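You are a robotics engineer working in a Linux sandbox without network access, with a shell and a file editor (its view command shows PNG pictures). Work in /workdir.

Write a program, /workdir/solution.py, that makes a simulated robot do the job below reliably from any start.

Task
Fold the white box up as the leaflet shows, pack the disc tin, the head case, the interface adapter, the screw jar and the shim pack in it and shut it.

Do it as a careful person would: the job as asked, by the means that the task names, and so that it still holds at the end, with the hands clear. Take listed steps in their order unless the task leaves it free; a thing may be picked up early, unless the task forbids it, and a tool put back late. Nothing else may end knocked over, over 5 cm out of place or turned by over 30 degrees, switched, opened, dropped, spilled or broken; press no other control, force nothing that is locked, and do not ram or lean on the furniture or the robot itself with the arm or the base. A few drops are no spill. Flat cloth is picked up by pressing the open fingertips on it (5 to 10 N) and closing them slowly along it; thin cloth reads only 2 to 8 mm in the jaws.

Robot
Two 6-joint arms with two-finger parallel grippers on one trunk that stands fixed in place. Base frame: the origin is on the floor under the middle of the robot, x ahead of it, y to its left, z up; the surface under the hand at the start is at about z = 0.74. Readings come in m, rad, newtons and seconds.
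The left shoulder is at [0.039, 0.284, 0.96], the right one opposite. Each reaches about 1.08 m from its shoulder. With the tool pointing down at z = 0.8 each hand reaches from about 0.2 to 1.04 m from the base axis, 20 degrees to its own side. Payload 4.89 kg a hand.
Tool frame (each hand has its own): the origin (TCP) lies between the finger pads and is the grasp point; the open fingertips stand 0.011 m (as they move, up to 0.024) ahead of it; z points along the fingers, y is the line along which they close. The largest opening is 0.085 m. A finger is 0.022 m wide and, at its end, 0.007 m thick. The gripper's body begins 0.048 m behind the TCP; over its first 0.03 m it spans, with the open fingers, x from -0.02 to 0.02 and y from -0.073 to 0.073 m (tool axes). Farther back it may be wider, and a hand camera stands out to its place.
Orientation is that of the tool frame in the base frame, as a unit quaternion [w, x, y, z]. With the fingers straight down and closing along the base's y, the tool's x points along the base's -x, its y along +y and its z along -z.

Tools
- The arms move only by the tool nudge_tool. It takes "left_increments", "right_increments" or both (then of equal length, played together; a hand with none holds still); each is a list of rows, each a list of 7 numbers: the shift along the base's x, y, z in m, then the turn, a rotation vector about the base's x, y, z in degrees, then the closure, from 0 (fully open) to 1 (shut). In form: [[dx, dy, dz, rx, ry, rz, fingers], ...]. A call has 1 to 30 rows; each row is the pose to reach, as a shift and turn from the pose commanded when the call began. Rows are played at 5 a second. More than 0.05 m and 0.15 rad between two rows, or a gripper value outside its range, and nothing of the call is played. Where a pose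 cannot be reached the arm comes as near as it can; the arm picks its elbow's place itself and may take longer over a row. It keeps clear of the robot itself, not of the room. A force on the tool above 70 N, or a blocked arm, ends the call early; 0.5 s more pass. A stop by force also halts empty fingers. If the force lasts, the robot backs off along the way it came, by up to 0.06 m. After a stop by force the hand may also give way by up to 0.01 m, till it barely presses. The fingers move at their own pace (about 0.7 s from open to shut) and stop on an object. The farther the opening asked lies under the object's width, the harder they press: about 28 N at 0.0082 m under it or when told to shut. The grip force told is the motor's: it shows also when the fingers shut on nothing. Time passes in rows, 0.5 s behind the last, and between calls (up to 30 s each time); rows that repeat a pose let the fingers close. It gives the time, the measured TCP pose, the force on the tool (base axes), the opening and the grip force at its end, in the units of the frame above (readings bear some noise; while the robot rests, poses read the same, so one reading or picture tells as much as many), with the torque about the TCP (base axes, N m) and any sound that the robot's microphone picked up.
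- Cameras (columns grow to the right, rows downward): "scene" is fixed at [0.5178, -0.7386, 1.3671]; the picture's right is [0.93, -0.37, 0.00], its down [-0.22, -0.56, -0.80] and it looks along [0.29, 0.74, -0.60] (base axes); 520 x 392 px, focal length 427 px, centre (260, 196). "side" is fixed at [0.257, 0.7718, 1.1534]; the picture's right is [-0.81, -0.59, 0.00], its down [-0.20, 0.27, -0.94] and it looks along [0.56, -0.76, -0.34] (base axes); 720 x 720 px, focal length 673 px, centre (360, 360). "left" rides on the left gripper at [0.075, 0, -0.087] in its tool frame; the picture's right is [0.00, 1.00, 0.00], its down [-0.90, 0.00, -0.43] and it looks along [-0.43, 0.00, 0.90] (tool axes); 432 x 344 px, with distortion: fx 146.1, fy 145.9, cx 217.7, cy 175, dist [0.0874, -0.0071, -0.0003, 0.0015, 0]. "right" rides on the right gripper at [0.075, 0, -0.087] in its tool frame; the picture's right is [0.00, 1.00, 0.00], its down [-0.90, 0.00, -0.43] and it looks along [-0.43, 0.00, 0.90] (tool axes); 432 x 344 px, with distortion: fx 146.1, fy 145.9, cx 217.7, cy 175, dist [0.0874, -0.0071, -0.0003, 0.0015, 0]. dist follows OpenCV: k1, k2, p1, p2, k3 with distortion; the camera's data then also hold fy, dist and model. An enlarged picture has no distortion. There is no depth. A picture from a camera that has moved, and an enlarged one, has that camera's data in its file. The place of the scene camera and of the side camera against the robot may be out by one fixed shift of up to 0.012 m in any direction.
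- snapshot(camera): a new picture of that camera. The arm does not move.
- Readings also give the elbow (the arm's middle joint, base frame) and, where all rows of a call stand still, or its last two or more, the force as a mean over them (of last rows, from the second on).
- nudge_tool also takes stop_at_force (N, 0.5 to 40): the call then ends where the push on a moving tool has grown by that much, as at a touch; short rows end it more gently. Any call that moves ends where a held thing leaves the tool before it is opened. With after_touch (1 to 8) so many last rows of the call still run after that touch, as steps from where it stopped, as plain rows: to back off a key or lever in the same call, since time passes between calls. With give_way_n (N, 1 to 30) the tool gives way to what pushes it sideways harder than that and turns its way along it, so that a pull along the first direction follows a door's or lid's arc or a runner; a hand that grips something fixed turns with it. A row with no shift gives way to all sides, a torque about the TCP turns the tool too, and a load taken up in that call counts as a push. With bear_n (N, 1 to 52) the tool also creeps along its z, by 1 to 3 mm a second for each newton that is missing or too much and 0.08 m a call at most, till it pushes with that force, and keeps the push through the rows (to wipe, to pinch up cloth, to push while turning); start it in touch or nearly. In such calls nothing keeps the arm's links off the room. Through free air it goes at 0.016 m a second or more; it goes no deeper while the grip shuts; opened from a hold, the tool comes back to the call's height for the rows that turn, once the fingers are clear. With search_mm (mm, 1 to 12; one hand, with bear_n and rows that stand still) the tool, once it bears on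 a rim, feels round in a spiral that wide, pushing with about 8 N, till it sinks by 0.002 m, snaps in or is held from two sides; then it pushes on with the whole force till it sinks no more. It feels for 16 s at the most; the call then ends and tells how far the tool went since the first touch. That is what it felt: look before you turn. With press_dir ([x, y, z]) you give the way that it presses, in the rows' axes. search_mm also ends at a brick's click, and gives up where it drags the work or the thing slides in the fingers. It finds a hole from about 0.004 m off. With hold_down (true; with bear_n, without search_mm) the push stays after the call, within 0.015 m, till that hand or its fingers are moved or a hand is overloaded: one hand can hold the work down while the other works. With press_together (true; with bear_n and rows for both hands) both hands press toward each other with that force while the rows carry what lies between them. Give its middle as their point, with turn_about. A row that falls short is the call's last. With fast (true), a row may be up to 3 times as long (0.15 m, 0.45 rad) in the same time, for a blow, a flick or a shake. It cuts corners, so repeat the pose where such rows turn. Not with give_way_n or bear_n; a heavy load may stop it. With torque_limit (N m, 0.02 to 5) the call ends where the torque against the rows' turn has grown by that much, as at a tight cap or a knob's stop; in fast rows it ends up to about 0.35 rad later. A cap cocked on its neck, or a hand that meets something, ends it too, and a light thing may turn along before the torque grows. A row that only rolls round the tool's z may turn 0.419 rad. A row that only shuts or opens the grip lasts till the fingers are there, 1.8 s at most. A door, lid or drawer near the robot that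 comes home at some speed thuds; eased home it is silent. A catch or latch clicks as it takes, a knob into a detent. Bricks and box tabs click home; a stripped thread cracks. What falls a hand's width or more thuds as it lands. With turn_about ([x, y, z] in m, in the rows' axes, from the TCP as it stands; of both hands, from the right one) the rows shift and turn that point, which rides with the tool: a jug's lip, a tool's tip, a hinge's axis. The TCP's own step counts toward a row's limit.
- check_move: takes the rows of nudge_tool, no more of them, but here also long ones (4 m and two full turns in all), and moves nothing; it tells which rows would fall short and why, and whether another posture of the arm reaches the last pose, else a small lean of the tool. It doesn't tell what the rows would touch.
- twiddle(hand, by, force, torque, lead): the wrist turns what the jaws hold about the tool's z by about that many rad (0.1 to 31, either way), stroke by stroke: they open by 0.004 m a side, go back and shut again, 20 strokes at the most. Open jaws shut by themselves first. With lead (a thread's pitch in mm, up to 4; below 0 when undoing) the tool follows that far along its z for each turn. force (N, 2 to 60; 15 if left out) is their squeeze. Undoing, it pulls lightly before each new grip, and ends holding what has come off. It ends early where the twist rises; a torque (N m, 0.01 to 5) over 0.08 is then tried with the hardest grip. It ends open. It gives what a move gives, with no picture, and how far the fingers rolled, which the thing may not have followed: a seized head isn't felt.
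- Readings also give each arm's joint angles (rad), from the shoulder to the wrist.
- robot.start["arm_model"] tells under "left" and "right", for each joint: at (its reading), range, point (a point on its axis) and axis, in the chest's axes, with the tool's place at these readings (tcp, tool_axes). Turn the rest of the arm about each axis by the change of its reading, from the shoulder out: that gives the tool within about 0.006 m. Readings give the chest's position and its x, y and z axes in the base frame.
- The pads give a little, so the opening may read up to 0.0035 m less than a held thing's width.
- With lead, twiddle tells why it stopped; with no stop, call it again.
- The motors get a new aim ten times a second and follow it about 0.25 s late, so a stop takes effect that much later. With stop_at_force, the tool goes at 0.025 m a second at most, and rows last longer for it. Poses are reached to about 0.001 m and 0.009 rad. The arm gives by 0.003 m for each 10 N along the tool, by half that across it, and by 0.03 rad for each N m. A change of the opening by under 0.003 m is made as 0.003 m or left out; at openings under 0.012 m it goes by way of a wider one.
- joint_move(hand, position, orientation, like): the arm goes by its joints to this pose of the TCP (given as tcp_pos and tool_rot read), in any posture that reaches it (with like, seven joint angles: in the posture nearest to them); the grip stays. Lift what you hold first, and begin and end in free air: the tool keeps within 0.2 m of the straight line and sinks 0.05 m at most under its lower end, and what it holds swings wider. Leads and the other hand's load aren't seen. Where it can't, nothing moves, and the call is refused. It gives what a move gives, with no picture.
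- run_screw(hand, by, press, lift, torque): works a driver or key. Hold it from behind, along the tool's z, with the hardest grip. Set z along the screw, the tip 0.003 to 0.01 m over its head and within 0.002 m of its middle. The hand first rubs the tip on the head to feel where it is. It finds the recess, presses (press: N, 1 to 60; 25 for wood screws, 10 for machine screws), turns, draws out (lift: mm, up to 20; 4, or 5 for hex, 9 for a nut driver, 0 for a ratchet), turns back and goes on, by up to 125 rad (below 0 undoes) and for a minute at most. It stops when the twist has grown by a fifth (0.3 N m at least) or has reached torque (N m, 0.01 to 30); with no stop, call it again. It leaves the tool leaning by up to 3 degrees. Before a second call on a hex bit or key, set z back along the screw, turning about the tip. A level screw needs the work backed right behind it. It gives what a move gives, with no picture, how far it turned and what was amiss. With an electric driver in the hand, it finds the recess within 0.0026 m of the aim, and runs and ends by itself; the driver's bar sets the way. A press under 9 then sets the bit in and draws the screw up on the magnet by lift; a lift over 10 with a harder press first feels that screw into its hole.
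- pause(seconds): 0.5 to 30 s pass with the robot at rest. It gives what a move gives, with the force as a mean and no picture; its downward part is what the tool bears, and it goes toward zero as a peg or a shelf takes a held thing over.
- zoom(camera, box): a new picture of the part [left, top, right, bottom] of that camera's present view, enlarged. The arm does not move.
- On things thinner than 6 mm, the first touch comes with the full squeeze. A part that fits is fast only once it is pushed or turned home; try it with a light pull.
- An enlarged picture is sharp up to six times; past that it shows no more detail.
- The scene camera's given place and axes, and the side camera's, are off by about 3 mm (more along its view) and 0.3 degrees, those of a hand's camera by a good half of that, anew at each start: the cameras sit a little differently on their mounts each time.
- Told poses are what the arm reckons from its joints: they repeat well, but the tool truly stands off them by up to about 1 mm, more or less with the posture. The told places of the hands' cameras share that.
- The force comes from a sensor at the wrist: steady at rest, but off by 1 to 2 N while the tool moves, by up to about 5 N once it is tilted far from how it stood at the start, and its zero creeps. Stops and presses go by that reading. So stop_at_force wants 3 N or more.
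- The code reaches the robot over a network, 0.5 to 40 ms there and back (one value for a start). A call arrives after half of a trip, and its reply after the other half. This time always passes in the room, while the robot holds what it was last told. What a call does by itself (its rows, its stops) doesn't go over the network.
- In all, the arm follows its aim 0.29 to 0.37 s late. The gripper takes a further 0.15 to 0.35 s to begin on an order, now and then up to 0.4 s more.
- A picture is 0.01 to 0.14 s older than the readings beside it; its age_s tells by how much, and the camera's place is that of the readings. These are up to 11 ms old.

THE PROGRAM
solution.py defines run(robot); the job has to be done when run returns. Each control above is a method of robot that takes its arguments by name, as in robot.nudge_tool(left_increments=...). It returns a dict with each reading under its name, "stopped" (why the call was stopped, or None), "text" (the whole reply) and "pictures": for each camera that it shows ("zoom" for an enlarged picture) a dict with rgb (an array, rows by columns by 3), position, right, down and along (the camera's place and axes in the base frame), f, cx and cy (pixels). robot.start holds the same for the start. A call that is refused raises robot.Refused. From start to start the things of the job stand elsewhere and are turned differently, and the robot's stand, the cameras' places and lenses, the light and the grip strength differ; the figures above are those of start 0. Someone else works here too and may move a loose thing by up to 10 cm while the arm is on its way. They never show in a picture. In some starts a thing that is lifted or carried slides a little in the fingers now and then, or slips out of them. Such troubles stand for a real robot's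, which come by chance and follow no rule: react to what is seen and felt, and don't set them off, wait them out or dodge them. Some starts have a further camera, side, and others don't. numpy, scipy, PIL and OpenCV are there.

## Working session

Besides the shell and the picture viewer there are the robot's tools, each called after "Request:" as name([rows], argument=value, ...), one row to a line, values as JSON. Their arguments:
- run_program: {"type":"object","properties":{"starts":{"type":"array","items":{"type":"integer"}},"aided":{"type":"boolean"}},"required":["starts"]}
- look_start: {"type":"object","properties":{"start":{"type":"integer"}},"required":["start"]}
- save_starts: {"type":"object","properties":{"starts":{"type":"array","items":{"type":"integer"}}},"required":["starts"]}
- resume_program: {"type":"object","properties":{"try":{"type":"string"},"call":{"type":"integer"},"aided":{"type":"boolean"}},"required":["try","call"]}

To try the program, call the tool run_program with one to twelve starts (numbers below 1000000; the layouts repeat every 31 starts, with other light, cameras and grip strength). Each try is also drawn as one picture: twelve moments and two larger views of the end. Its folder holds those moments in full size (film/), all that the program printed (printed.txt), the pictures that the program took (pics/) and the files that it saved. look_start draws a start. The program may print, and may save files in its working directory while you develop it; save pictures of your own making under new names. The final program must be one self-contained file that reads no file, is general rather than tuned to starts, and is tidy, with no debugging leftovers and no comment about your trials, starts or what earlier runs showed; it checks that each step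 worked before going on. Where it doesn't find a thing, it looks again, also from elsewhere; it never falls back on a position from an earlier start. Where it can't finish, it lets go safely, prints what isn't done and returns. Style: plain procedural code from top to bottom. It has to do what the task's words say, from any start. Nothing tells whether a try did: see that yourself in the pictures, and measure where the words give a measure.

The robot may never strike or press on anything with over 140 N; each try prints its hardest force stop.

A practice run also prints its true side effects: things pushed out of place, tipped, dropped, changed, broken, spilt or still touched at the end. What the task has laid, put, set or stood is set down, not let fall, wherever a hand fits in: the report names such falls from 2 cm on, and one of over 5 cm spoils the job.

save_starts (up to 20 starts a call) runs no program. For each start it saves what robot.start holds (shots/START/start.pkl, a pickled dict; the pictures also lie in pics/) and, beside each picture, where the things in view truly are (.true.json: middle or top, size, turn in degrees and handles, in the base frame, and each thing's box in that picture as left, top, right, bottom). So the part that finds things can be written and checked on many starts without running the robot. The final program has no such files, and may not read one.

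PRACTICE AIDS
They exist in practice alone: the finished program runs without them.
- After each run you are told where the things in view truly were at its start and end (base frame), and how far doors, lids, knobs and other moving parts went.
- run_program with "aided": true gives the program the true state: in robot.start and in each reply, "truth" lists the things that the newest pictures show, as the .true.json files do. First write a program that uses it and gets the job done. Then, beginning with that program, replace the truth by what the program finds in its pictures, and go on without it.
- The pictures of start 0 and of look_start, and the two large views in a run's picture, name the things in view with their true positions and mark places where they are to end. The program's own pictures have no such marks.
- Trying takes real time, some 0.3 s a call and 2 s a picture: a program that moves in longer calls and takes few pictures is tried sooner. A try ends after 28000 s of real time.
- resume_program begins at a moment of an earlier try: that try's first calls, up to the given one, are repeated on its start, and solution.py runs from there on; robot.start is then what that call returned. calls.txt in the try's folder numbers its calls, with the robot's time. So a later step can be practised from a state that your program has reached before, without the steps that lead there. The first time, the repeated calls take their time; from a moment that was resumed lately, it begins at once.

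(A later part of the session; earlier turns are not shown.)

```bash
cd /workdir; cat src/b_vision.py
```

```text
# ---------------------------------------------------------------- pictures

def as_view(hand, data):
    """A picture of a hand's camera: its colours, and the camera's data in the work frame."""
    rgb = np.asarray(data['rgb'], np.float32)
    logs = np.log(cv2.GaussianBlur(rgb, (0, 0), 1.0) + 8)
    light = (rgb.mean(2) / 255) ** 2.2
    view = SimpleNamespace(
        side=side(hand), tool=pose(hand)[1], size=np.array(rgb.shape[1::-1]),
        planes=np.dstack([logs[..., 0] - logs[..., 1], logs[..., 2] - logs[..., 1], light]),
        told_place=1000 * S.mirror * data['position'] - BENCH_TOP,
        told_axes=S.mirror * [data['right'], data['down'], data['along']],
        focal=np.array([data['f'], data.get('fy', data['f'])]), centre=np.array([data['cx'], data['cy']]),
        dist=data.get('dist', np.zeros(5)))
    apply_mount(view)
    return view


def apply_mount(view):
    """Correct a view's camera by what is known of its shift (mm) and twist (mrad) on the hand."""
    shift, twist = S.mount[view.side].reshape(2, 3) @ view.tool.T
    view.place = view.told_place + shift
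    view.axes = view.told_axes @ Rotation.from_rotvec(twist / 1000).as_matrix().T


def project(view, P):
    d = (P - view.place) @ view.axes.T
    x, y = d[..., 0] / np.maximum(d[..., 2], 1), d[..., 1] / np.maximum(d[..., 2], 1)
    k1, k2, p1, p2, _ = view.dist
    r2 = np.minimum(x * x + y * y, 6)
    k = 1 + k1 * r2 + k2 * r2 ** 2
    return view.centre + view.focal * np.stack([x * k + 2 * p1 * x * y + p2 * (r2 + 2 * x * x),
                                                y * k + 2 * p2 * x * y + p1 * (r2 + 2 * y * y)], -1)


def sample(view, P):
    """Redness, blueness (both against the bench's) and brightness at points; NaN where they are out of sight."""
    pixels = project(view, P).reshape(-1, P.shape[-2], 2).astype(np.float32) - 0.5
    values = cv2.remap(view.planes, pixels[..., 0], pixels[..., 1], cv2.INTER_LINEAR,
                       borderValue=(np.nan,) * 3).reshape(P.shape)
    ray = (P - view.place) @ view.tool
    values[ray[..., 0] < -0.55 * ray[..., 2]] = np.nan
    return values - [*S.bench_colour[view.side], 0]


def look(hand, spots, radius):
    """Enlarged pictures of the squares around some spots."""
    wait(0.5)
    whole = as_view(hand, S.robot.snapshot(camera=side(hand))['pictures'][side(hand)])
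    views = []
    for spot in spots:
        pixels = project(whole, spot + radius * np.array([X + Y, X - Y, Y - X, -X - Y]))
        low, high = np.clip(pixels.min(0), 0, whole.size), np.clip(pixels.max(0), 0, whole.size)
        if min(high - low) > 16:
            reply = S.robot.zoom(camera=side(hand), box=[int(v) for v in (*low, *high)])
            views.append(as_view(hand, reply['pictures']['zoom']))
    return views


def grid(x0, x1, y0, y1, cell, z):
    xs, ys = np.meshgrid(np.arange(x0, x1, cell), np.arange(y0, y1, cell), indexing='ij')
    return np.dstack([xs, ys, np.full(xs.shape, z)]).astype(float)


def is_bench(colours):
    return np.hypot(colours[..., 0], colours[..., 1]) < 0.085


def is_grey(colours):
    return np.hypot(colours[..., 0] + 0.13, colours[..., 1] - 0.135) < 0.095


def disc(radius):
    return cv2.getStructuringElement(cv2.MORPH_ELLIPSE, (2 * int(radius) + 1,) * 2)


def clearance(taken, cell):
    """Each cell's distance from the nearest taken one."""
    return cell * cv2.distanceTransform((~taken).astype(np.uint8), cv2.DIST_L2, 5)


def trace(view, points, normals, reach):
    """Where something pale ends near each point, along its normal. Returns which were found, and where."""
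    offsets = np.arange(-reach - 2, reach + 2.01, 0.25)
    across = np.cross(normals, UP)[:, None, None] * np.linspace(-2, 2, 5)[:, None, None]
    colours = sample(view, points[:, None, None] + across + normals[:, None, None] * offsets[:, None]).mean(1)
    light = np.nan_to_num(colours[..., 2], nan=1)
    inner, outer = light[:, :-16], light[:, 16:]
    drop = np.where(is_grey(colours[:, :-16]) & (outer > 0.05 * inner), light[:, 5:-11] - light[:, 11:-5], 0)
    best = drop.argmax(1)
    rows = np.arange(len(points))
    near_best = abs(np.arange(drop.shape[1]) - best[:, None]) < 9
    weights = np.maximum(drop - 0.5 * drop.max(1, keepdims=True), 0) * near_best
    edge = (weights @ offsets[8:-8]) / (weights.sum(1) + 1e-9)
    found = (np.isfinite(colours).all((1, 2)) & (outer[rows, best] < 0.75 * inner[rows, best])
             & (drop[rows, best] > 0.1 * inner[rows, best]) & (abs(edge) < reach - 0.7))
    return found, points + normals * edge[:, None]


# ---------------------------------------------------------------- finding the box

# The outline of the flat blank and some edges of the box, in the box frame; each stands for its mirror image, too.
HALF_BLANK = np.array([(0, -177), (30, -177), (31, -180), (64, -180), (65, -177), (81.5, -177), (84, -132.5),
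                       (123, -132.5), (132.7, -114), (134.7, -75), (134.7, 75), (132.7, 108), (123, 128), (82, 130),
                       (98, 140), (122, 176), (122, 246), (82, 261), (77, 267), (65, 307.5), (0, 307.5)])
BLANK = np.vstack([HALF_BLANK, HALF_BLANK[-2:0:-1] * [-1, 1]])
FRONT_EDGES = [((3, -177), (25, -177)), ((35, -180.3), (60, -180.3)), ((81.4, -173), (83.5, -137))]
SIDE_EDGES = [((94, -133.2), (119, -133.2)), ((132.7, -110), (132.7, -80)), ((134.7, -70), (134.7, 70)),
              ((132.7, 80), (132.7, 104))]
LID_EDGES = [((122, 180), (122, 242)), ((116, 247.6), (88, 258.6)), ((75.5, 272), (66.7, 303)),
             ((60, 307.5), (3, 307.5))]
OPEN_RIM = [((3, -77.7), (82, -77.7)), ((84.5, -62), (84.5, 30))]
SHUT_RIM = [((3, -77.7), (82, -77.7)), ((82.4, -62), (82.4, 66)), ((82, 77.5), (3, 77.5))]


def edge_points(edges):
    """Points and outward normals along straight edges of the box and along their mirror images."""
    points, normals = [], []
    for a, b in np.array(edges, float):
        along = np.linspace(a, b, int(np.linalg.norm(b - a) / 6) + 2)
        for flip in (np.array([1, 1]), np.array([-1, 1])):
            points += [(*(flip * p), 0) for p in along]
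            normals += [(*(flip * unit([b[1] - a[1], a[0] - b[0]])), 0)] * len(along)
    return np.array(points), np.array(normals)


def edge_errors(change, sightings):
    """How far the sighted edges lie off the box's, after a change of the box's place and of the two mounts."""
    box, errors = S.box + change[:3], []
    for view, where, points, normals in sightings:
        shift, twist = (change[3:9] if view.side == 'left' else change[9:]).reshape(2, 3) @ view.tool.T
        place, ray = view.place + shift, where - view.place
        ray = ray + np.cross(twist / 1000, ray)
        where = place + ray * (where[:, 2:] - place[2]) / ray[:, 2:]
        errors.append((((where - [box[0], box[1], 0]) @ turn(UP, box[2]) - points) * normals).sum(1))
    return np.concatenate(errors)


def fit_box(views, edges, reach=10, height=3, calibrate=False):
    """Correct the box's place by level edges at a height. Returns whether enough of them were seen and fit.

    Views from several poses of both hands can correct the cameras' mounts as well.
    """
    points, normals = edge_points(edges)
    free = 15 if calibrate else 3
    for width in (reach, 7, 5):
        sightings = []
        for view in views:
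            apply_mount(view)
            P, N = S.origin + points @ S.axes.T, normals @ S.axes.T
            P[:, 2] = height - 3 * (((view.place - P) * N).sum(1) > 0)
            found, where = trace(view, P, N, width)
            sightings.append((view, where[found], points[found], normals[found]))
        if sum(len(sighting[1]) for sighting in sightings) < 25:
            return False
        mounts = np.r_[S.mount['left'], S.mount['right']]

        def cost(q):
            change = np.r_[q, np.zeros(15 - free)]
            errors = edge_errors(change, sightings)
            return np.r_[0.25 * errors / np.sqrt(1 + abs(errors) / 0.5), 0.02 * q[:3], 0.45 * (mounts + change[3:])]

        change = np.r_[least_squares(cost, np.zeros(free), ftol=1e-4).x, np.zeros(15 - free)]
        good = abs(edge_errors(change, sightings)) < 1.5
        S.fit = edge_errors(change, sightings), sightings  #D
        set_box(*(S.box + change[:3]))
        S.mount = dict(zip(('left', 'right'), (mounts + change[3:]).reshape(2, 6)))
    support = abs(np.concatenate([sighting[3] for sighting in sightings])[good]).sum(0)
    return good.mean() > 0.6 and min(support[:2]) > 8


# ---------------------------------------------------------------- surveying the bench

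CELL = 4
MAP = grid(500, 1200, -640, 640, CELL, 0)


def map_index(P):
    cells = np.round((np.asarray(P)[..., :2] - MAP[0, 0, :2]) / CELL).astype(int)
    return tuple(np.moveaxis(np.clip(cells, 0, np.array(MAP.shape[:2]) - 1), -1, 0))


def footprint(outline):
    """The map's cells inside an outline that is given in the work frame."""
    corners = np.round((outline[:, :2] - MAP[0, 0, :2]) / CELL)[:, ::-1].astype(np.int32)
    return cv2.fillPoly(np.zeros(MAP.shape[:2], np.uint8), [corners], 1) > 0


def blank_outline(box):
    return box[:2] + BLANK @ turn(UP, box[2])[:2, :2].T


def learn_bench_colour(views):
    """The bench is the brownest thing that covers much of the view."""
    for name in {view.side for view in views}:
        S.bench_colour[name] = np.zeros(2)
        colours = np.array([sample(view, MAP[30:110, 40:-40]) for view in views if view.side == name]).reshape(-1, 3)
        colours = colours[np.isfinite(colours[:, 0]), :2]
        brown = colours[:, 0] - colours[:, 1]
        S.bench_colour[name] = np.median(colours[abs(brown - np.percentile(brown, 75)) < 0.08], 0)


def bench_edge(views):
    """The bench's near edge as the line x = slope * y + offset."""
    strip, points = grid(480, 720, -480, 480, 2, 0)[:, ::5], []
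    for view in views:
        colours = sample(view, strip)
        inside = cv2.blur(is_bench(colours).astype(np.float32), (1, 6))
        outside = cv2.blur((colours[..., 1] - colours[..., 0] > 0.13).astype(np.float32), (1, 6))
        step = inside[6:] + outside[:-6]
        points += [strip[row + 3, column, :2] - [1, 0] for column, row in enumerate(step.argmax(0))
                   if step[row, column] > 1.6 and inside[:row, column].max(initial=0) < 0.6]
    if len(points) < 20:
        return None
    x, y = np.transpose(points)
    near = abs(x - np.median(x)) < 25
    for limit in (10, 5, 3):
        line = np.polyfit(y[near], x[near], 1)
        near = abs(x - np.polyval(line, y)) < limit
    return line


def match_blank(pale):
    """The place and turn at which the blank's outline fits a map of pale (1) and brown (-1) cells best."""
    best, size = (-np.inf,), 86
    padded = np.pad(pale.astype(np.float32), size)
    for yaw in range(-180, 180, 2):
        corners = np.round(size + blank_outline(np.array([0, 0, yaw])) / CELL)[:, ::-1].astype(np.int32)
        inside = cv2.fillPoly(np.zeros((2 * size + 1,) * 2, np.float32), [corners], 1)
        scores = cv2.matchTemplate(padded, inside - 2 * (cv2.dilate(inside, disc(4)) - inside), cv2.TM_CCORR)
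        cell = np.unravel_index(scores.argmax(), scores.shape)
        best = max(best, (scores[cell], *MAP[cell][:2], yaw))
    return best[1:]


def map_bench(views):
    """Find the bench's edge, the blank and the free bench in the views. Returns whether it did."""
    learn_bench_colour(views)
    colours = np.array([sample(view, MAP) for view in views])
    bench, grey = is_bench(colours).any(0), is_grey(colours).any(0)
    S.edge = bench_edge(views)
    if S.edge is None:
        return False
    set_box(*match_blank((1.0 * grey - bench) * (MAP[..., 0] > np.polyval(S.edge, MAP[..., 1]))))
    if not fit_box(views, FRONT_EDGES + SIDE_EDGES + LID_EDGES, 14, calibrate=True):
        return False
    S.edge = bench_edge(views)
    bench |= clearance(footprint(blank_outline(S.box)), CELL) < 8
    bench &= MAP[..., 0] > np.polyval(S.edge, MAP[..., 1])
    S.bench = cv2.morphologyEx(bench.astype(np.uint8), cv2.MORPH_CLOSE, disc(1)) > 0
    return True


# ---------------------------------------------------------------- finding the parts

def part(name, sizes, level, colour, place, tilt, grip):
    return SimpleNamespace(name=name, sizes=sizes, size=sizes[0], level=level, colour=colour, place=place, tilt=tilt,
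                           grip=grip, dropped=False)


# sizes: length, width and height as the part stands, and as it shows when it has fallen on its side; level: the
# middle height of its coloured body; colour: a test on redness and blueness; place and tilt: where it goes in the
# box and how far the tool leans there, to clear the lid and the front wall; grip: whether the jaws close along (0)
# or across (90) it there.
PARTS = [
    part('screw jar', [(32, 32, 21), (32, 8, 32)], 17,
         lambda r, b: (r < -0.35) & (b < 0.05) & (b > r), (-47, 26), 25, 0),
    part('shim pack', [(42, 24, 16), (42, 16, 24)], 8,
         lambda r, b: (r > 0.22) & (b > -0.15) & (b < 0.02 + 0.45 * r), (0, 26), 25, 90),
    part('interface adapter', [(46, 32, 16), (46, 16, 32)], 8,
         lambda r, b: (r < -0.15) & (b > 0.31), (47, 25), 25, 90),
    part('disc tin', [(53, 53, 17)], 17, None, (-36, -24), 15, 0),
    part('head case', [(48, 36, 18), (48, 18, 36)], 15,
         lambda r, b: (r > 0.08) & (b > 0.13) & (b > 0.55 * r), (38, -30), 15, 0),
]


def is_round(thing):
    return thing.size[0] == thing.size[1]


def on_its_side(thing):
    return thing.size != thing.sizes[0]


def coloured_blobs(thing, view, cells, colours):
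    """Blobs of a part's colour and about its size, as (misfit, x, y, yaw, size). A slanting view stretches them."""
    mask = cv2.morphologyEx(thing.colour(colours[..., 0], colours[..., 1]).astype(np.uint8), cv2.MORPH_OPEN, disc(1))
    hidden = clearance(np.isnan(colours[..., 0]), 1) < 3
    blobs = []
    for contour in cv2.findContours(cv2.morphologyEx(mask, cv2.MORPH_CLOSE, disc(8)), cv2.RETR_EXTERNAL,
                                    cv2.CHAIN_APPROX_NONE)[0]:
        columns, rows = contour[:, 0].T
        (x, y), sides, yaw = cv2.minAreaRect(cells[rows, columns, :2].astype(np.float32))
        sight = (view.place[:2] - [x, y]) @ turn(UP, yaw)[:2, :2] / view.place[2]
        slope = np.hypot(*sight)
        along, across = sides - 2 * (thing.sizes[0][2] - thing.level) * abs(sight)
        for size in thing.sizes[:1 + thing.dropped]:
            excess = np.sort(sides)[::-1] + 1 - size[:2]
            if excess.min() > -7 and excess.max() < 7 + max(16, size[2]) * slope and not hidden[rows, columns].any():
                blobs.append((abs(excess).sum() + 10 * slope, x, y, yaw + 90 * (across > along), size))
    return blobs


def ring(inner, outer):
    """A filter that takes the mean between two radii."""
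    radii = np.hypot(*np.mgrid[-40:41, -40:41])
    cells = (radii >= inner) & (radii <= outer)
    return cells / cells.sum()


def grey_discs(thing, view, cells, colours):
    """Grey discs of the tin's size, as (misfit, x, y, yaw, size). On the white card only its shadow sets it off."""
    radius = thing.size[0] / 2
    scores = cv2.filter2D(is_grey(colours).astype(np.float32), -1, ring(0, radius - 4))
    if cells[0, 0, 2] > thing.level:
        light = np.log(np.nan_to_num(colours[..., 2], nan=0.1) + 0.02)
        scores *= 0.3 + cv2.filter2D(light, -1, ring(radius - 4, radius - 1) - ring(radius + 1, radius + 4))
    else:
        scores -= cv2.filter2D(np.where(is_bench(colours), 0, np.float32(1)), -1, ring(radius + 4.5, radius + 10))
    cell = np.unravel_index(scores.argmax(), scores.shape)
    if scores[cell] < 0.55:
        return []
    centre = cells[cell]
    normals = np.array([heading(azimuth) for azimuth in range(0, 360, 10)])
    for _ in range(2):
        found, where = trace(view, centre + radius * normals, normals, 7)
        found &= (normals @ (view.place - centre) < 0.1 * view.place[2])
        if found.sum() < 10:
            return []
        centre = np.r_[least_squares(lambda c: np.hypot(*(where[found, :2] - c).T) - radius, centre[:2],
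                                     loss='soft_l1', f_scale=0.5).x, centre[2]]
    errors = abs(np.hypot(*(where[found] - centre)[:, :2].T) - radius)
    return [(20 * (1 - scores[cell]), *centre[:2], 0, thing.size)] if np.median(errors) < 1.2 else []


def blobs_of(thing, view, cells):
    return (coloured_blobs if thing.colour else grey_discs)(thing, view, cells, sample(view, cells))


def best_blob(thing, blobs):
    """The x, y and yaw of the blob that fits best, or None. Notes which way up the part lies."""
    if not blobs:
        return None
    _, *where, thing.size = min(blobs)
    return np.array(where)


def find_on_bench(thing, views):
    found = []
    for view in views:
        corners = (np.array([[0, 0], [1, 0], [0, 1], [1, 1]]) * view.size - view.centre) / view.focal
        rays = np.c_[corners, np.ones(4)] @ view.axes
        ends = view.place[:2] + rays[:, :2] * view.place[2] / np.maximum(-rays[:, 2:], 0.3)
        low, high = np.maximum(ends.min(0), MAP[0, 0, :2]), np.minimum(ends.max(0), MAP[-1, -1, :2])
        if min(high - low) > 40:
            found += blobs_of(thing, view, grid(low[0], high[0], low[1], high[1], 1, thing.level))
    bench = clearance(S.bench, CELL)
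    return best_blob(thing, [blob for blob in found if bench[map_index(blob[1:3])] < 45])


def find_in_box(thing, views):
    cells = S.origin + grid(-88, 89, -72, 77, 1, 3 + thing.level) @ S.axes.T
    return best_blob(thing, [blob for view in views for blob in blobs_of(thing, view, cells)])


def shows_brown(views, start, end, reach):
    """Whether a cut edge of the card, or the bench, shows within reach of most of a line in the box frame."""
    line = np.linspace(start, end, 15)
    across = np.arange(-reach, reach + 0.1, 0.5)[:, None] * unit(np.cross(line[-1] - line[0], UP))
    colours = np.array([sample(view, S.origin + (line[:, None] + across) @ S.axes.T) for view in views])
    log('   brown?',start,np.percentile(np.nan_to_num(colours[..., 0] - colours[..., 1], nan=-1).max((0,2)),[20,40,80]).round(2).tolist())  #D
    return (colours[..., 0] - colours[..., 1] > -0.09).any((0, 2)).mean() > 0.6
```

```bash
cd /workdir; cat src/c_parts.py src/e_main.py
```

```text
# ---------------------------------------------------------------- what is where

def survey_views(spread):
    views = []
    for tilt, x in ((5, 700), (24, 980)):
        R = turn(Y, -tilt) @ DOWN
        play({hand: flight(hand, np.array([670, spread * hand, 475]) - R @ LENS, R, OPEN, 260) for hand in (F, B)})
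        for hand in (F, B):
            views += look(hand, [np.array([x, y * hand, 0]) for y in (130, 430)], 190)
    return views


def note_parts(views, things):
    """Note where some parts lie on the bench. Returns whether all of them were seen."""
    for thing in things:
        S.parts[thing.name] = find_on_bench(thing, views)
        log('   found',thing.name,S.parts[thing.name],T.get(thing.name,{}).get('centre'),T.get(thing.name,{}).get('yaw'))  #D
    return all(S.parts[thing.name] is not None for thing in things)


def survey_bench():
    """Find the flat blank and all parts; mirror the work frame if the blank's front faces the left hand."""
    views = []
    for spread in (210, 340, 170, 420):
        views += survey_views(spread)
        if not map_bench(views):
            views = []
        elif abs((S.box[2] + 180) % 360 - 180) > 90:
            S.mirror, views = S.mirror * [1, -1, 1], []
            S.mount = {name: np.zeros(6) for name in S.mount}
        elif note_parts(views, PARTS):
            log('survey',S.box,np.round(true_box()) if T else '',S.edge)  #D
            return
    raise Failed('the blank and the five parts were not all found')


def search_part(thing):
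    """Look over the whole bench for a part that is no longer where it was seen. Returns whether it was found."""
    found = any(note_parts(survey_views(spread), [thing]) for spread in (210, 340, 420))
    park(F, B)
    return found


def in_box(thing):
    where = S.parts[thing.name]
    return S.folded and where is not None and (abs((where[:2] - S.box[:2]) @ S.axes[:2, :2]) < [86, 76]).all()


def room(p, R, width, taking=None):
    """The gap that the gripper keeps at a pose from the leaflet, the folded box and the parts that it is not taking."""
    half, tip = width / 2, tip_length(width)
    outline = [(x, y, z) for x in (-11, 11) for y, z in ((half, tip), (half + 13, tip - 6), (half + 29, tip - 49))]
    outline += [(-20, 73, -66), (20, 73, -66), (100, 20, -86), (100, 20, -126), (-58, 20, -83), (-58, 20, -126)]
    P = p + np.vstack([outline, np.multiply(outline, [1, -1, 1])]) @ R.T
    gaps = [S.from_leaflet[map_index(P - 0.4 * P[:, 2:] * X)].min() - CELL]
    for thing in PARTS:
        where, low = S.parts[thing.name], P[P[:, 2] < 26]
        if thing is not taking and where is not None and len(low):
            local = abs((low[:, :2] - where[:2]) @ turn(UP, where[2])[:2, :2])
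            gaps.append((np.hypot(*local.T) - thing.size[0] / 2 if is_round(thing)
                         else (local - np.divide(thing.size[:2], 2)).max(1)).min())
    if S.folded:
        Q = (P - S.origin) @ S.axes
        if in_box(taking):
            gaps.append(np.maximum(([85, 70] - abs(Q[:, :2])).min(1), Q[:, 2] - 46).min())
        else:
            gaps.append((abs(Q - [0, 14, 0]) - [88, 92, 52]).max(1).min())
        gaps.append((abs(Q - [0, 75, 118]) - [122, 37, 66]).max(1).min())
    return min(gaps)


# ---------------------------------------------------------------- picking and placing

LOW = 38  # height at which a part is carried


def grasp_pose(thing, grasp, x, y, floor, azimuth=None, tilt=None):
    """The pose that holds a part which stands at x, y on a floor, with the fingertips just above that floor."""
    R = lean(grasp.azimuth if azimuth is None else azimuth, grasp.tilt if tilt is None else tilt)
    level, slope = 0.7 * min(thing.size[2], 21), np.radians(abs(grasp.tilt))
    ahead = tip_length(grasp.width) - (level - 5.5 - 11 * np.sin(slope)) / np.cos(slope)
    return np.array([x, y, floor + level]) - ahead * R[:, 2], R


def nearer_hand(thing):
    return B if S.parts[thing.name][1] > (S.box[1] + 20 if S.folded else 0) and not in_box(thing) else F


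def plan_grasp(thing, to_pack):
    """The best way to take a part, or None. To pack it, the tilt and the side of the grip are given."""
    x, y, yaw = S.parts[thing.name]
    hand, inside, options = nearer_hand(thing), in_box(thing), []
    home = np.degrees(np.arctan2(SHOULDER[hand][1] - y, SHOULDER[hand][0] - x)) % 360
    if is_round(thing):
        ways = [(home + off, thing.size[0], 0, 0) for off in range(-80, 81, 20)]
    else:
        ways = [(yaw + grip + 90 + flip + skew, thing.size[grip // 90], abs(skew), grip != thing.grip)
                for grip in ([thing.grip] if to_pack or on_its_side(thing) else (0, 90)) for flip in (0, 180)
                for skew in ((0,) if to_pack else (0, -12, 12, -24, 24))]
    for azimuth, width, skew, awkward in ways:
        off = abs((azimuth - home + 180) % 360 - 180)
        for tilt in ((thing.tilt,) if to_pack else (0, 10, 25, 33, 40, -15, -25, -35)):
            grasp = SimpleNamespace(hand=hand, azimuth=azimuth % 360, tilt=tilt, width=width, floor=3 * inside,
                                    wide=min(OPEN, width + (9 if inside else 16) + 0.6 * skew + 5 * awkward))
            p, R = grasp_pose(thing, grasp, x, y, grasp.floor)
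            gap = min(room(p - back * R[:, 2], R, grasp.wide, thing) for back in (0, 40, 80, 120))
            if off < 100 and gap > (0 if inside else 2) and reachable(hand, p, R):
                cost = 0.1 * off + abs(tilt - 10) + 3 * skew + 25 * awkward - 2 * min(gap, 12)
                options.append((cost, len(options), grasp))
    return min(options)[2] if options else None


def holds(grasp):
    return 11 < opening(grasp.hand) < grasp.width + 9


def take(thing, grasp):
    """Close the jaws on a part and lift it a little. Returns whether it came up; if not, the hand backs off."""
    hand = grasp.hand
    p, R = grasp_pose(thing, grasp, *S.parts[thing.name][:2], grasp.floor)
    play({hand: [(p - 32 * R[:, 2], R, None)]}, step=25)
    if not play({hand: [(p, R, None)]}, step=5, stop_at_force=7):
        play({hand: [jaws(SHUT)] * 2})
        show('gripped '+thing.name,hand)  #D
        if holds(grasp) and not play({hand: [(p + LOW * UP, R, None)]}, step=12, carrying=True) and holds(grasp):
            return True
    show('missed '+thing.name,hand)  #D
    thing.dropped = True
    play({hand: [jaws(grasp.wide)] * 2 + [(p - 70 * R[:, 2], R, None)]}, step=25)
    return False


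def look_down_on(thing):
    """Look at a part from as straight above as the arm can, to see which way up it lies. Returns whether it showed."""
    hand, (x, y, _) = nearer_hand(thing), S.parts[thing.name]
    p = np.array([x, y, 320]) - DOWN @ LENS
    shift = next((shift for shift in range(0, 400, 10) if joints(hand, p - shift * X, DOWN)[1] < 0.95), 400)
    park(-hand)
    play({hand: flight(hand, p - shift * X, DOWN, OPEN)})
    return note_parts(look(hand, [np.array([x, y, 10])], 100), [thing])


def still_there(thing, grasp):
    """Take a last look from the pose before the grasp, and correct the grasp. Returns whether it can be made."""
    expected = S.parts[thing.name]
    if not note_parts(look(grasp.hand, [np.r_[expected[:2], 10]], 80), [thing]):
        return False
    change = S.parts[thing.name] - expected
    turned = 0 if is_round(thing) else (change[2] + 90) % 180 - 90
    grasp.azimuth += turned
    return np.hypot(*change[:2]) < 8 and abs(turned) < 8


def pick(thing, to_pack):
    """Take a part from the bench. Returns the grasp, or None if there is no way."""
    for _ in range(8):
        if S.parts[thing.name] is None and not search_part(thing):
            raise Failed(f'the {thing.name} was not found')
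        if thing.dropped and not look_down_on(thing):
            continue
        grasp = plan_grasp(thing, to_pack)
        if grasp is None:
            return None
        p, R = grasp_pose(thing, grasp, *S.parts[thing.name][:2], 0)
        park(-grasp.hand)
        play({grasp.hand: flight(grasp.hand, p - 120 * R[:, 2], R, grasp.wide)})
        if (on_its_side(thing) or still_there(thing, grasp)) and take(thing, grasp):
            return grasp
    raise Failed(f'the {thing.name} could not be picked up')


def carry(thing, grasp, route, azimuth):
    """Take a held part low along a route of (x, y, height, tilt), turning it on the first leg.

    Returns whether it got there.
    """
    x, y, _ = S.parts[thing.name]
    start = np.array([min(x, 890), y, LOW + grasp.floor, grasp.tilt])
    points = [(start, grasp.azimuth), ((start + route[0]) / 2, (grasp.azimuth + azimuth) / 2)]
    points += [(P, azimuth) for P in route]
    path = [(*grasp_pose(thing, grasp, *P[:3], angle, P[3]), None) for P, angle in points]
    return not play({grasp.hand: path}, step=25, carrying=True)


def set_down(thing, grasp):
    """Lower the part till it stands, let go and lift the hand. Returns whether it was held to the end."""
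    hand, p = grasp.hand, pose(grasp.hand)[0]
    p[2] = grasp_pose(thing, grasp, 0, 0, 0)[0][2]
    for height, step, touch in ((12, 8, 7), (-2, 2.5, 4)):
        if holds(grasp):
            play({hand: [(p + height * UP, None, None)]}, step, carrying=True, stop_at_force=touch)
    show('lowered %.1f'%(pose(hand)[0][2] - p[2]),hand)  #D
    held = holds(grasp)
    thing.dropped |= not held
    play({hand: [jaws(max(opening(hand), grasp.width) + 9)] * 2 + [(p + 75 * UP, None, None)]}, step=20)
    return held


def parking_spot(hand):
    """A free spot on the hand's side of the bench, away from the folding."""
    lacks = [50 - clearance(~S.bench, CELL), 58 - S.from_work, -hand * MAP[..., 1]]
    lacks += [92 - np.linalg.norm(MAP[..., :2] - where[:2], axis=2) for where in S.parts.values() if where is not None]
    cost = np.linalg.norm(MAP - [760, 340 * hand, 0], axis=2) + 30 * np.maximum(lacks, 0).sum(0)
    return MAP[np.unravel_index(cost.argmin(), cost.shape)]


def set_aside(thing):
    """Move a part to a spot where it is out of the way and easy to reach."""
    grasp = pick(thing, to_pack=False)
    if grasp is None:
        raise Failed(f'the {thing.name} cannot be reached')
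    x, y, _ = parking_spot(grasp.hand)
    arrived = carry(thing, grasp, [(x, y, LOW, grasp.tilt)], 180)
    placed = set_down(thing, grasp) and arrived
    S.parts[thing.name] = np.array([x, y, S.parts[thing.name][2] + 180 - grasp.azimuth]) if placed else None


# ---------------------------------------------------------------- bringing the blank to the bench's edge

def work_place():
    """Where the box is folded: its near side hangs over the bench's edge, so that a finger gets under it."""
    return np.array([S.edge[1] + 58, 0, -np.degrees(np.arctan(S.edge[0]))])


def carry_path():
    offset = work_place() - S.box
    count = int(max(np.hypot(*offset[:2]) / 12, abs(offset[2]) / 3)) + 2
    return np.linspace(S.box, work_place(), count)[1:]


def map_work_area():
    """Mark what the blank and the hands will sweep over, and how far each cell is from the leaflet."""
    swept = footprint(np.array([(500, -195), (1200, -135), (1200, 255), (830, 255), (790, 330), (500, 330)]))
    for box in [S.box, *carry_path()]:
        ends = np.array([(-60, -205), (60, -205), (60, 332), (-60, 332)]) @ turn(UP, box[2])[:2, :2].T
        swept |= footprint(blank_outline(box)) | footprint(box[:2] + ends)
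    S.from_work = clearance(swept, CELL)
    bulky = (clearance(S.bench, CELL) > 42) & (MAP[..., 0] > 850)
    S.from_leaflet = clearance((clearance(bulky, CELL) < 62) & ~S.bench, CELL)


def parts_in_the_way():
    return [thing for thing in PARTS if S.from_work[map_index(S.parts[thing.name])] < 38]


def clamp_pose(hand, width, tilt, gap, z):
    """Open fingertips at the blank's end, `gap` beyond it."""
    end = 307.5 if hand == B else -180.3 if width > 60 else -177
    return at([0, end + hand * gap, z], lean(-90 * hand, tilt), (6, 0, tip_length(width) + 1), width)


def choose_clamp(hand):
    """The widest, most upright clamp that stays in reach, on the bench and clear of the leaflet."""
    options = []
    for width, tilt in ((OPEN, 0), (OPEN, 12), (40, 0), (40, 12), (40, 24)):
        goal = clamp_pose(hand, width, tilt, 10, 0)
        on_bench = goal[0][0] - abs(goal[1][0, 1]) * width / 2 > np.polyval(S.edge, goal[0][1]) + 8
        options.append((reachable(hand, *goal[:2]), min(room(*goal), 3), on_bench, -len(options), width, tilt))
    return max(options)[-2:]


def carry_blank():
    """Hold the blank lightly between the fingertips of both hands, end to end, and slide it to the work place."""
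    clamp = {hand: choose_clamp(hand) for hand in (F, B)}
    log('clamp',clamp)  #D
    play({hand: flight(hand, *clamp_pose(hand, *clamp[hand], 10, 110), height=120) for hand in (F, B)})
    expected = S.box
    views = look(F, [spot(0, -110, 0)], 140) + look(B, [spot(0, 230, 0)], 140)
    if not fit_box(views, FRONT_EDGES + SIDE_EDGES + LID_EDGES) or abs(S.box - expected).max() > 6:
        log('blank moved',expected,S.box)  #D
        return
    play({hand: [clamp_pose(hand, *clamp[hand], 10, 7)] for hand in (F, B)}, step=25)
    level = {}
    for hand in (F, B):
        goal = clamp_pose(hand, *clamp[hand], 10, -2)
        play({hand: [goal]}, step=1, stop_at_force=3)
        level[hand] = np.clip(pose(hand)[0][2] - goal[0][2] - 1.3, -1, 1.5)
    gap = 5
    play({hand: [clamp_pose(hand, *clamp[hand], gap, level[hand])] for hand in (F, B)}, step=3)
    idle = force(B)[1] - force(F)[1]
    show('down %.1f %.1f'%(level[F],level[B]),F,B)  #D
    while force(B)[1] - force(F)[1] - idle < 7 and gap > -6:
        gap -= 1
        play({hand: [clamp_pose(hand, *clamp[hand], gap, level[hand])] for hand in (F, B)})
    show('clamped %d'%gap,F,B)  #D
    if gap > -6:
        paths = {F: [], B: []}
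        for box in carry_path():
            set_box(*box)
            for hand in paths:
                paths[hand].append(clamp_pose(hand, *clamp[hand], gap, level[hand]))
        play(paths)
        show('carried',F,B)  #D
    for z in (1, 2, 90):
        play({hand: [clamp_pose(hand, *clamp[hand], 10, z)] for hand in (F, B)}, step=30)
        show('released',F,B)  #D


def prepare():
    """Clear the work area and bring the blank there."""
    for _ in range(8):
        survey_bench()
        map_work_area()
        in_the_way = parts_in_the_way()
        if not in_the_way and (abs(work_place() - S.box) < [4.5, 20, 2]).all():
            return
        for thing in in_the_way:
            set_aside(thing)
        if not in_the_way:
            carry_blank()
    raise Failed('the blank could not be brought to the edge of the bench')


# ---------------------------------------------------------------- packing

def put_in_box(thing, grasp):
    """Bring a held part low over the bench and the box's wall to its place. Returns whether it was set down there."""
    (x, y), tilt = thing.place, grasp.tilt
    inward = [(x, min(y, 0), 67, tilt), (x, y, 56, tilt)]
    if grasp.floor:
        route = [(x, y, LOW + grasp.floor, tilt)]
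    elif grasp.hand == F:
        x0 = np.clip((pose(F)[0] - S.origin) @ S.axes[:, 0], 60, 180)
        route = [(x0, -190, LOW, tilt), (x + 40, -130, 67, tilt)] + inward
    else:
        route = [(197, 260, LOW, tilt), (197, 40, LOW, 10), (160, -20, 70, 12), (90, -20, 70, min(tilt, 20))] + inward
    arrived = carry(thing, grasp, [(*spot(*P[:3]), P[3]) for P in route], S.box[2] + 270)
    placed = set_down(thing, grasp) and arrived
    play({grasp.hand: [shifted(grasp.hand, 50 * UP - max(0, y + 40) * Y)]})
    return placed


def pick_in_box(thing):
    """Take up a part that fell into the box. Returns the grasp, or None if the jaws cannot get at it."""
    grasp = plan_grasp(thing, to_pack=True)
    if grasp is None:
        return None
    p, R = grasp_pose(thing, grasp, *S.parts[thing.name][:2], grasp.floor)
    play({F: flight(F, p - 120 * R[:, 2], R, grasp.wide)})
    return grasp if take(thing, grasp) else None


def pack(thing):
    """Put a part in the box and see that it lies there."""
    for _ in range(6):
        inside = in_box(thing)
        grasp = pick_in_box(thing) if inside else pick(thing, to_pack=True)
        if grasp is None and not inside:
            set_aside(thing)
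            continue
        finished = grasp is None or put_in_box(thing, grasp)
        S.parts[thing.name] = find_in_box(thing, look_into_box())
        log('   in box',thing.name,S.parts[thing.name],T.get(thing.name,{}).get('centre'),T.get(thing.name,{}).get('yaw'))  #D
        if S.parts[thing.name] is None and not search_part(thing):
            print(f'The {thing.name} shows neither in the box nor on the bench; it may not be packed.')
            return
        if finished and in_box(thing):
            return
    require(in_box(thing), f'the {thing.name} could not be packed')


# ---------------------------------------------------------------- leaflet step 8: shutting

def lid_lag():
    """How far the lid's upper edge shows behind the place where it should rest."""
    park(B)
    play({F: flight(F, *at((-10, -25, 320), DOWN, LENS))})
    top = on_lid(*LID_REST, 144.5)
    cells = grid(0, 50, -65, 50, 1, 0)
    views = require(look(F, [spot(25, *top[1:])], 70), 'the lid is out of sight')
    pale = is_grey(sample(views[0], S.origin + (top + cells) @ S.axes.T)).mean(0) > 0.5
    show('lag %d'%cells[0, pale, 1].max(initial=-65))  #D
    return cells[0, pale, 1].max(initial=-65)


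def tuck_wings(lag):
    """Pinch both wings in by their edges and lower the lid till they are caught inside the side walls."""
    def way(hand, lid, x, inward, lift=0):
        early = np.interp(lid, [100, 130], [1, 0])
        R = turn(Y, hand * (15 - 6 * early)) @ turn(X, 25 if hand == F else -10) @ DOWN
        P = on_lid(LID_REST[0] + 0.72 * (lid - 100), lid, 90, inward + 3 * hand * early, hand * x)
        return at(P + 0.68 * lag * early * Y + lift * UP, R, upper_tip(R), SHUT)

    def both(*steps, step=45):
        play({hand: [way(hand, *point) for point in steps] for hand in (F, B)}, step)

    play({F: flight(F, *at([-150, -60, 200], lean(-135, 20), width=SHUT)),
          B: flight(B, *at([150, 70, 220], DOWN, width=SHUT), height=250)})
    both((100, 130, 23, 60), (100, 130, 23), (100, 116, 23))
    both((100, 110, 24), (100, 104, 27), (100, 98, 30), (100, 92, 32), (100, 86, 32), (100, 81.5, 32), step=6)
    show('wings pinched',F,B)  #D
    both(*[(lid, 81.5, np.interp(lid, [100, 150], [32, 28])) for lid in (106, 112, 118, 124, 130)], step=12)
    show('wings seated',F,B)  #D
    both((130, 95, 30), (130, 105, 30, 70), step=12)
    show('wings left',F,B)  #D


def press_lid():
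    """Push the lid shut from behind, low down, with F's open jaws as a stop outside the front wall."""
    stop, tips = lean(-90, 32), (-11, 0, tip_length(68))

    def way(wall, lid, along=38):
        return pushing(on_lid(wall, lid, along, -1.5), lean(90, np.interp(lid, [124, 180], [40, 22])), back(lid + 90))

    def on_top(lid):
        return at(on_lid(90, lid, 125, -3), lean(90, 22))

    p, R, _ = way(65, 124)
    play({F: flight(F, *at([0, -110, 130], stop, width=68)) + [at([0, -96, 25], stop, tips)],
          B: flight(B, p + [0, 40, 40], R, SHUT) + [(p + [0, 15, 10], R, None)]})
    play({F: [at([0, -78.5, 25], stop, tips)]}, step=8)
    for angles in ((65, 124), (68, 126), (71, 128), (75, 132), (80, 137), (84, 143), (87, 149), (90, 156)):
        play({B: [way(*angles)]}, step=5)
        show('push',B)  #D
    play({B: [shifted(B, 25 * UP), on_top(146)], F: [shifted(F, 50 * UP - 30 * Y), shifted(F, 80 * UP - 60 * Y, SHUT)]})
    if tuck_flap(lambda lid: on_top(lid - 1)):
        play({B: [on_top(lid) for lid in range(168, 181, 3)]}, step=8, stop_at_force=20)
        show('pressed',B)  #D
        play({B: [jaws(None)] * 6}, bear_n=8, press_dir=[0, 0, -1])
        show('borne',B)  #D
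    play({B: [shifted(B, 100 * UP)]})


def is_shut():
    """Whether the lid lies within the box's rim: the side walls' cut edges show beside it and the bench behind it."""
    park(F)
    views = relocate(B, 0, SHUT_RIM, 50)
    return (views and shows_brown(views, (10, 85, 49.5), (60, 85, 49.5), 1)
            and all(shows_brown(views, (85.5 * sx, -62, 49.5), (85.5 * sx, -30, 49.5), 3.5) for sx in (-1, 1)))


def slide_onto_bench():
    """Push the shut box from its overhanging side till all of it stands on the bench."""
    R = lean(180, 30)
    tips = (-11, 0, tip_length(OPEN))
    play({B: flight(B, *at([-110, 0, 25], R, tips, OPEN))})
    goal = at([-32, 0, 20], R, tips)
    for limit in (12, 16, 20):
        if not play({B: [goal]}, step=6, stop_at_force=limit):
            break
    show('slid',B)  #D
    set_box(*spot(max(0, 56 - np.linalg.norm(goal[0] - pose(B)[0])), 0, 0)[:2], S.box[2])
    play({B: [shifted(B, -20 * X), shifted(B, 120 * UP - 40 * X)]})


def shut_box():
    S.tag='shut'  #D
    for _ in range(6):
        if lid_lag() > -25:
            look_into_box()
            tuck_wings(lid_lag())
        else:
            press_lid()
            if is_shut():
                break
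    else:
        raise Failed('the lid did not shut')
    S.hide=()  #D
    slide_onto_bench()
    require(is_shut(), 'the lid did not stay shut')


# ---------------------------------------------------------------- the job

def withdraw():
    """Open the jaws and take both hands away."""
    try:
        play({hand: [jaws(max(opening(hand) + 12, 20))] * 2 + [shifted(hand, 60 * UP)] for hand in (F, B)}, step=20)
        park(F, B)
    except S.robot.Refused as trouble:
        print(f'The hands could not be taken away: {trouble}.')


def run(robot):
    S.robot, S.reply, S.mirror, S.clicks, S.folded = robot, robot.start, np.ones(3), 0, False
    S.width = {name: OPEN for name in ('left', 'right')}
    S.mount = {name: np.zeros(6) for name in S.width}
    S.bench_colour = {name: np.zeros(2) for name in S.width}
    S.parts = {}
    set_box(0, 0, 0)
    todo = ['fold the box'] + [f'pack the {thing.name}' for thing in PARTS] + ['shut the box']
    S.robot=Spy(robot); S.tag='survey'  #D
    try:
        fold_box()
        todo.pop(0)
        S.tag='pack'  #D
        for thing in PARTS:
            pack(thing)
            todo.pop(0)
        shut_box()
    except (Failed, robot.Refused) as trouble:
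        print(f'Stopped: {trouble}. Not done: {", ".join(todo)}.')
        log('FAILED',trouble)  #D
    finally:
        withdraw()
        show('end'); dump()  #D
```

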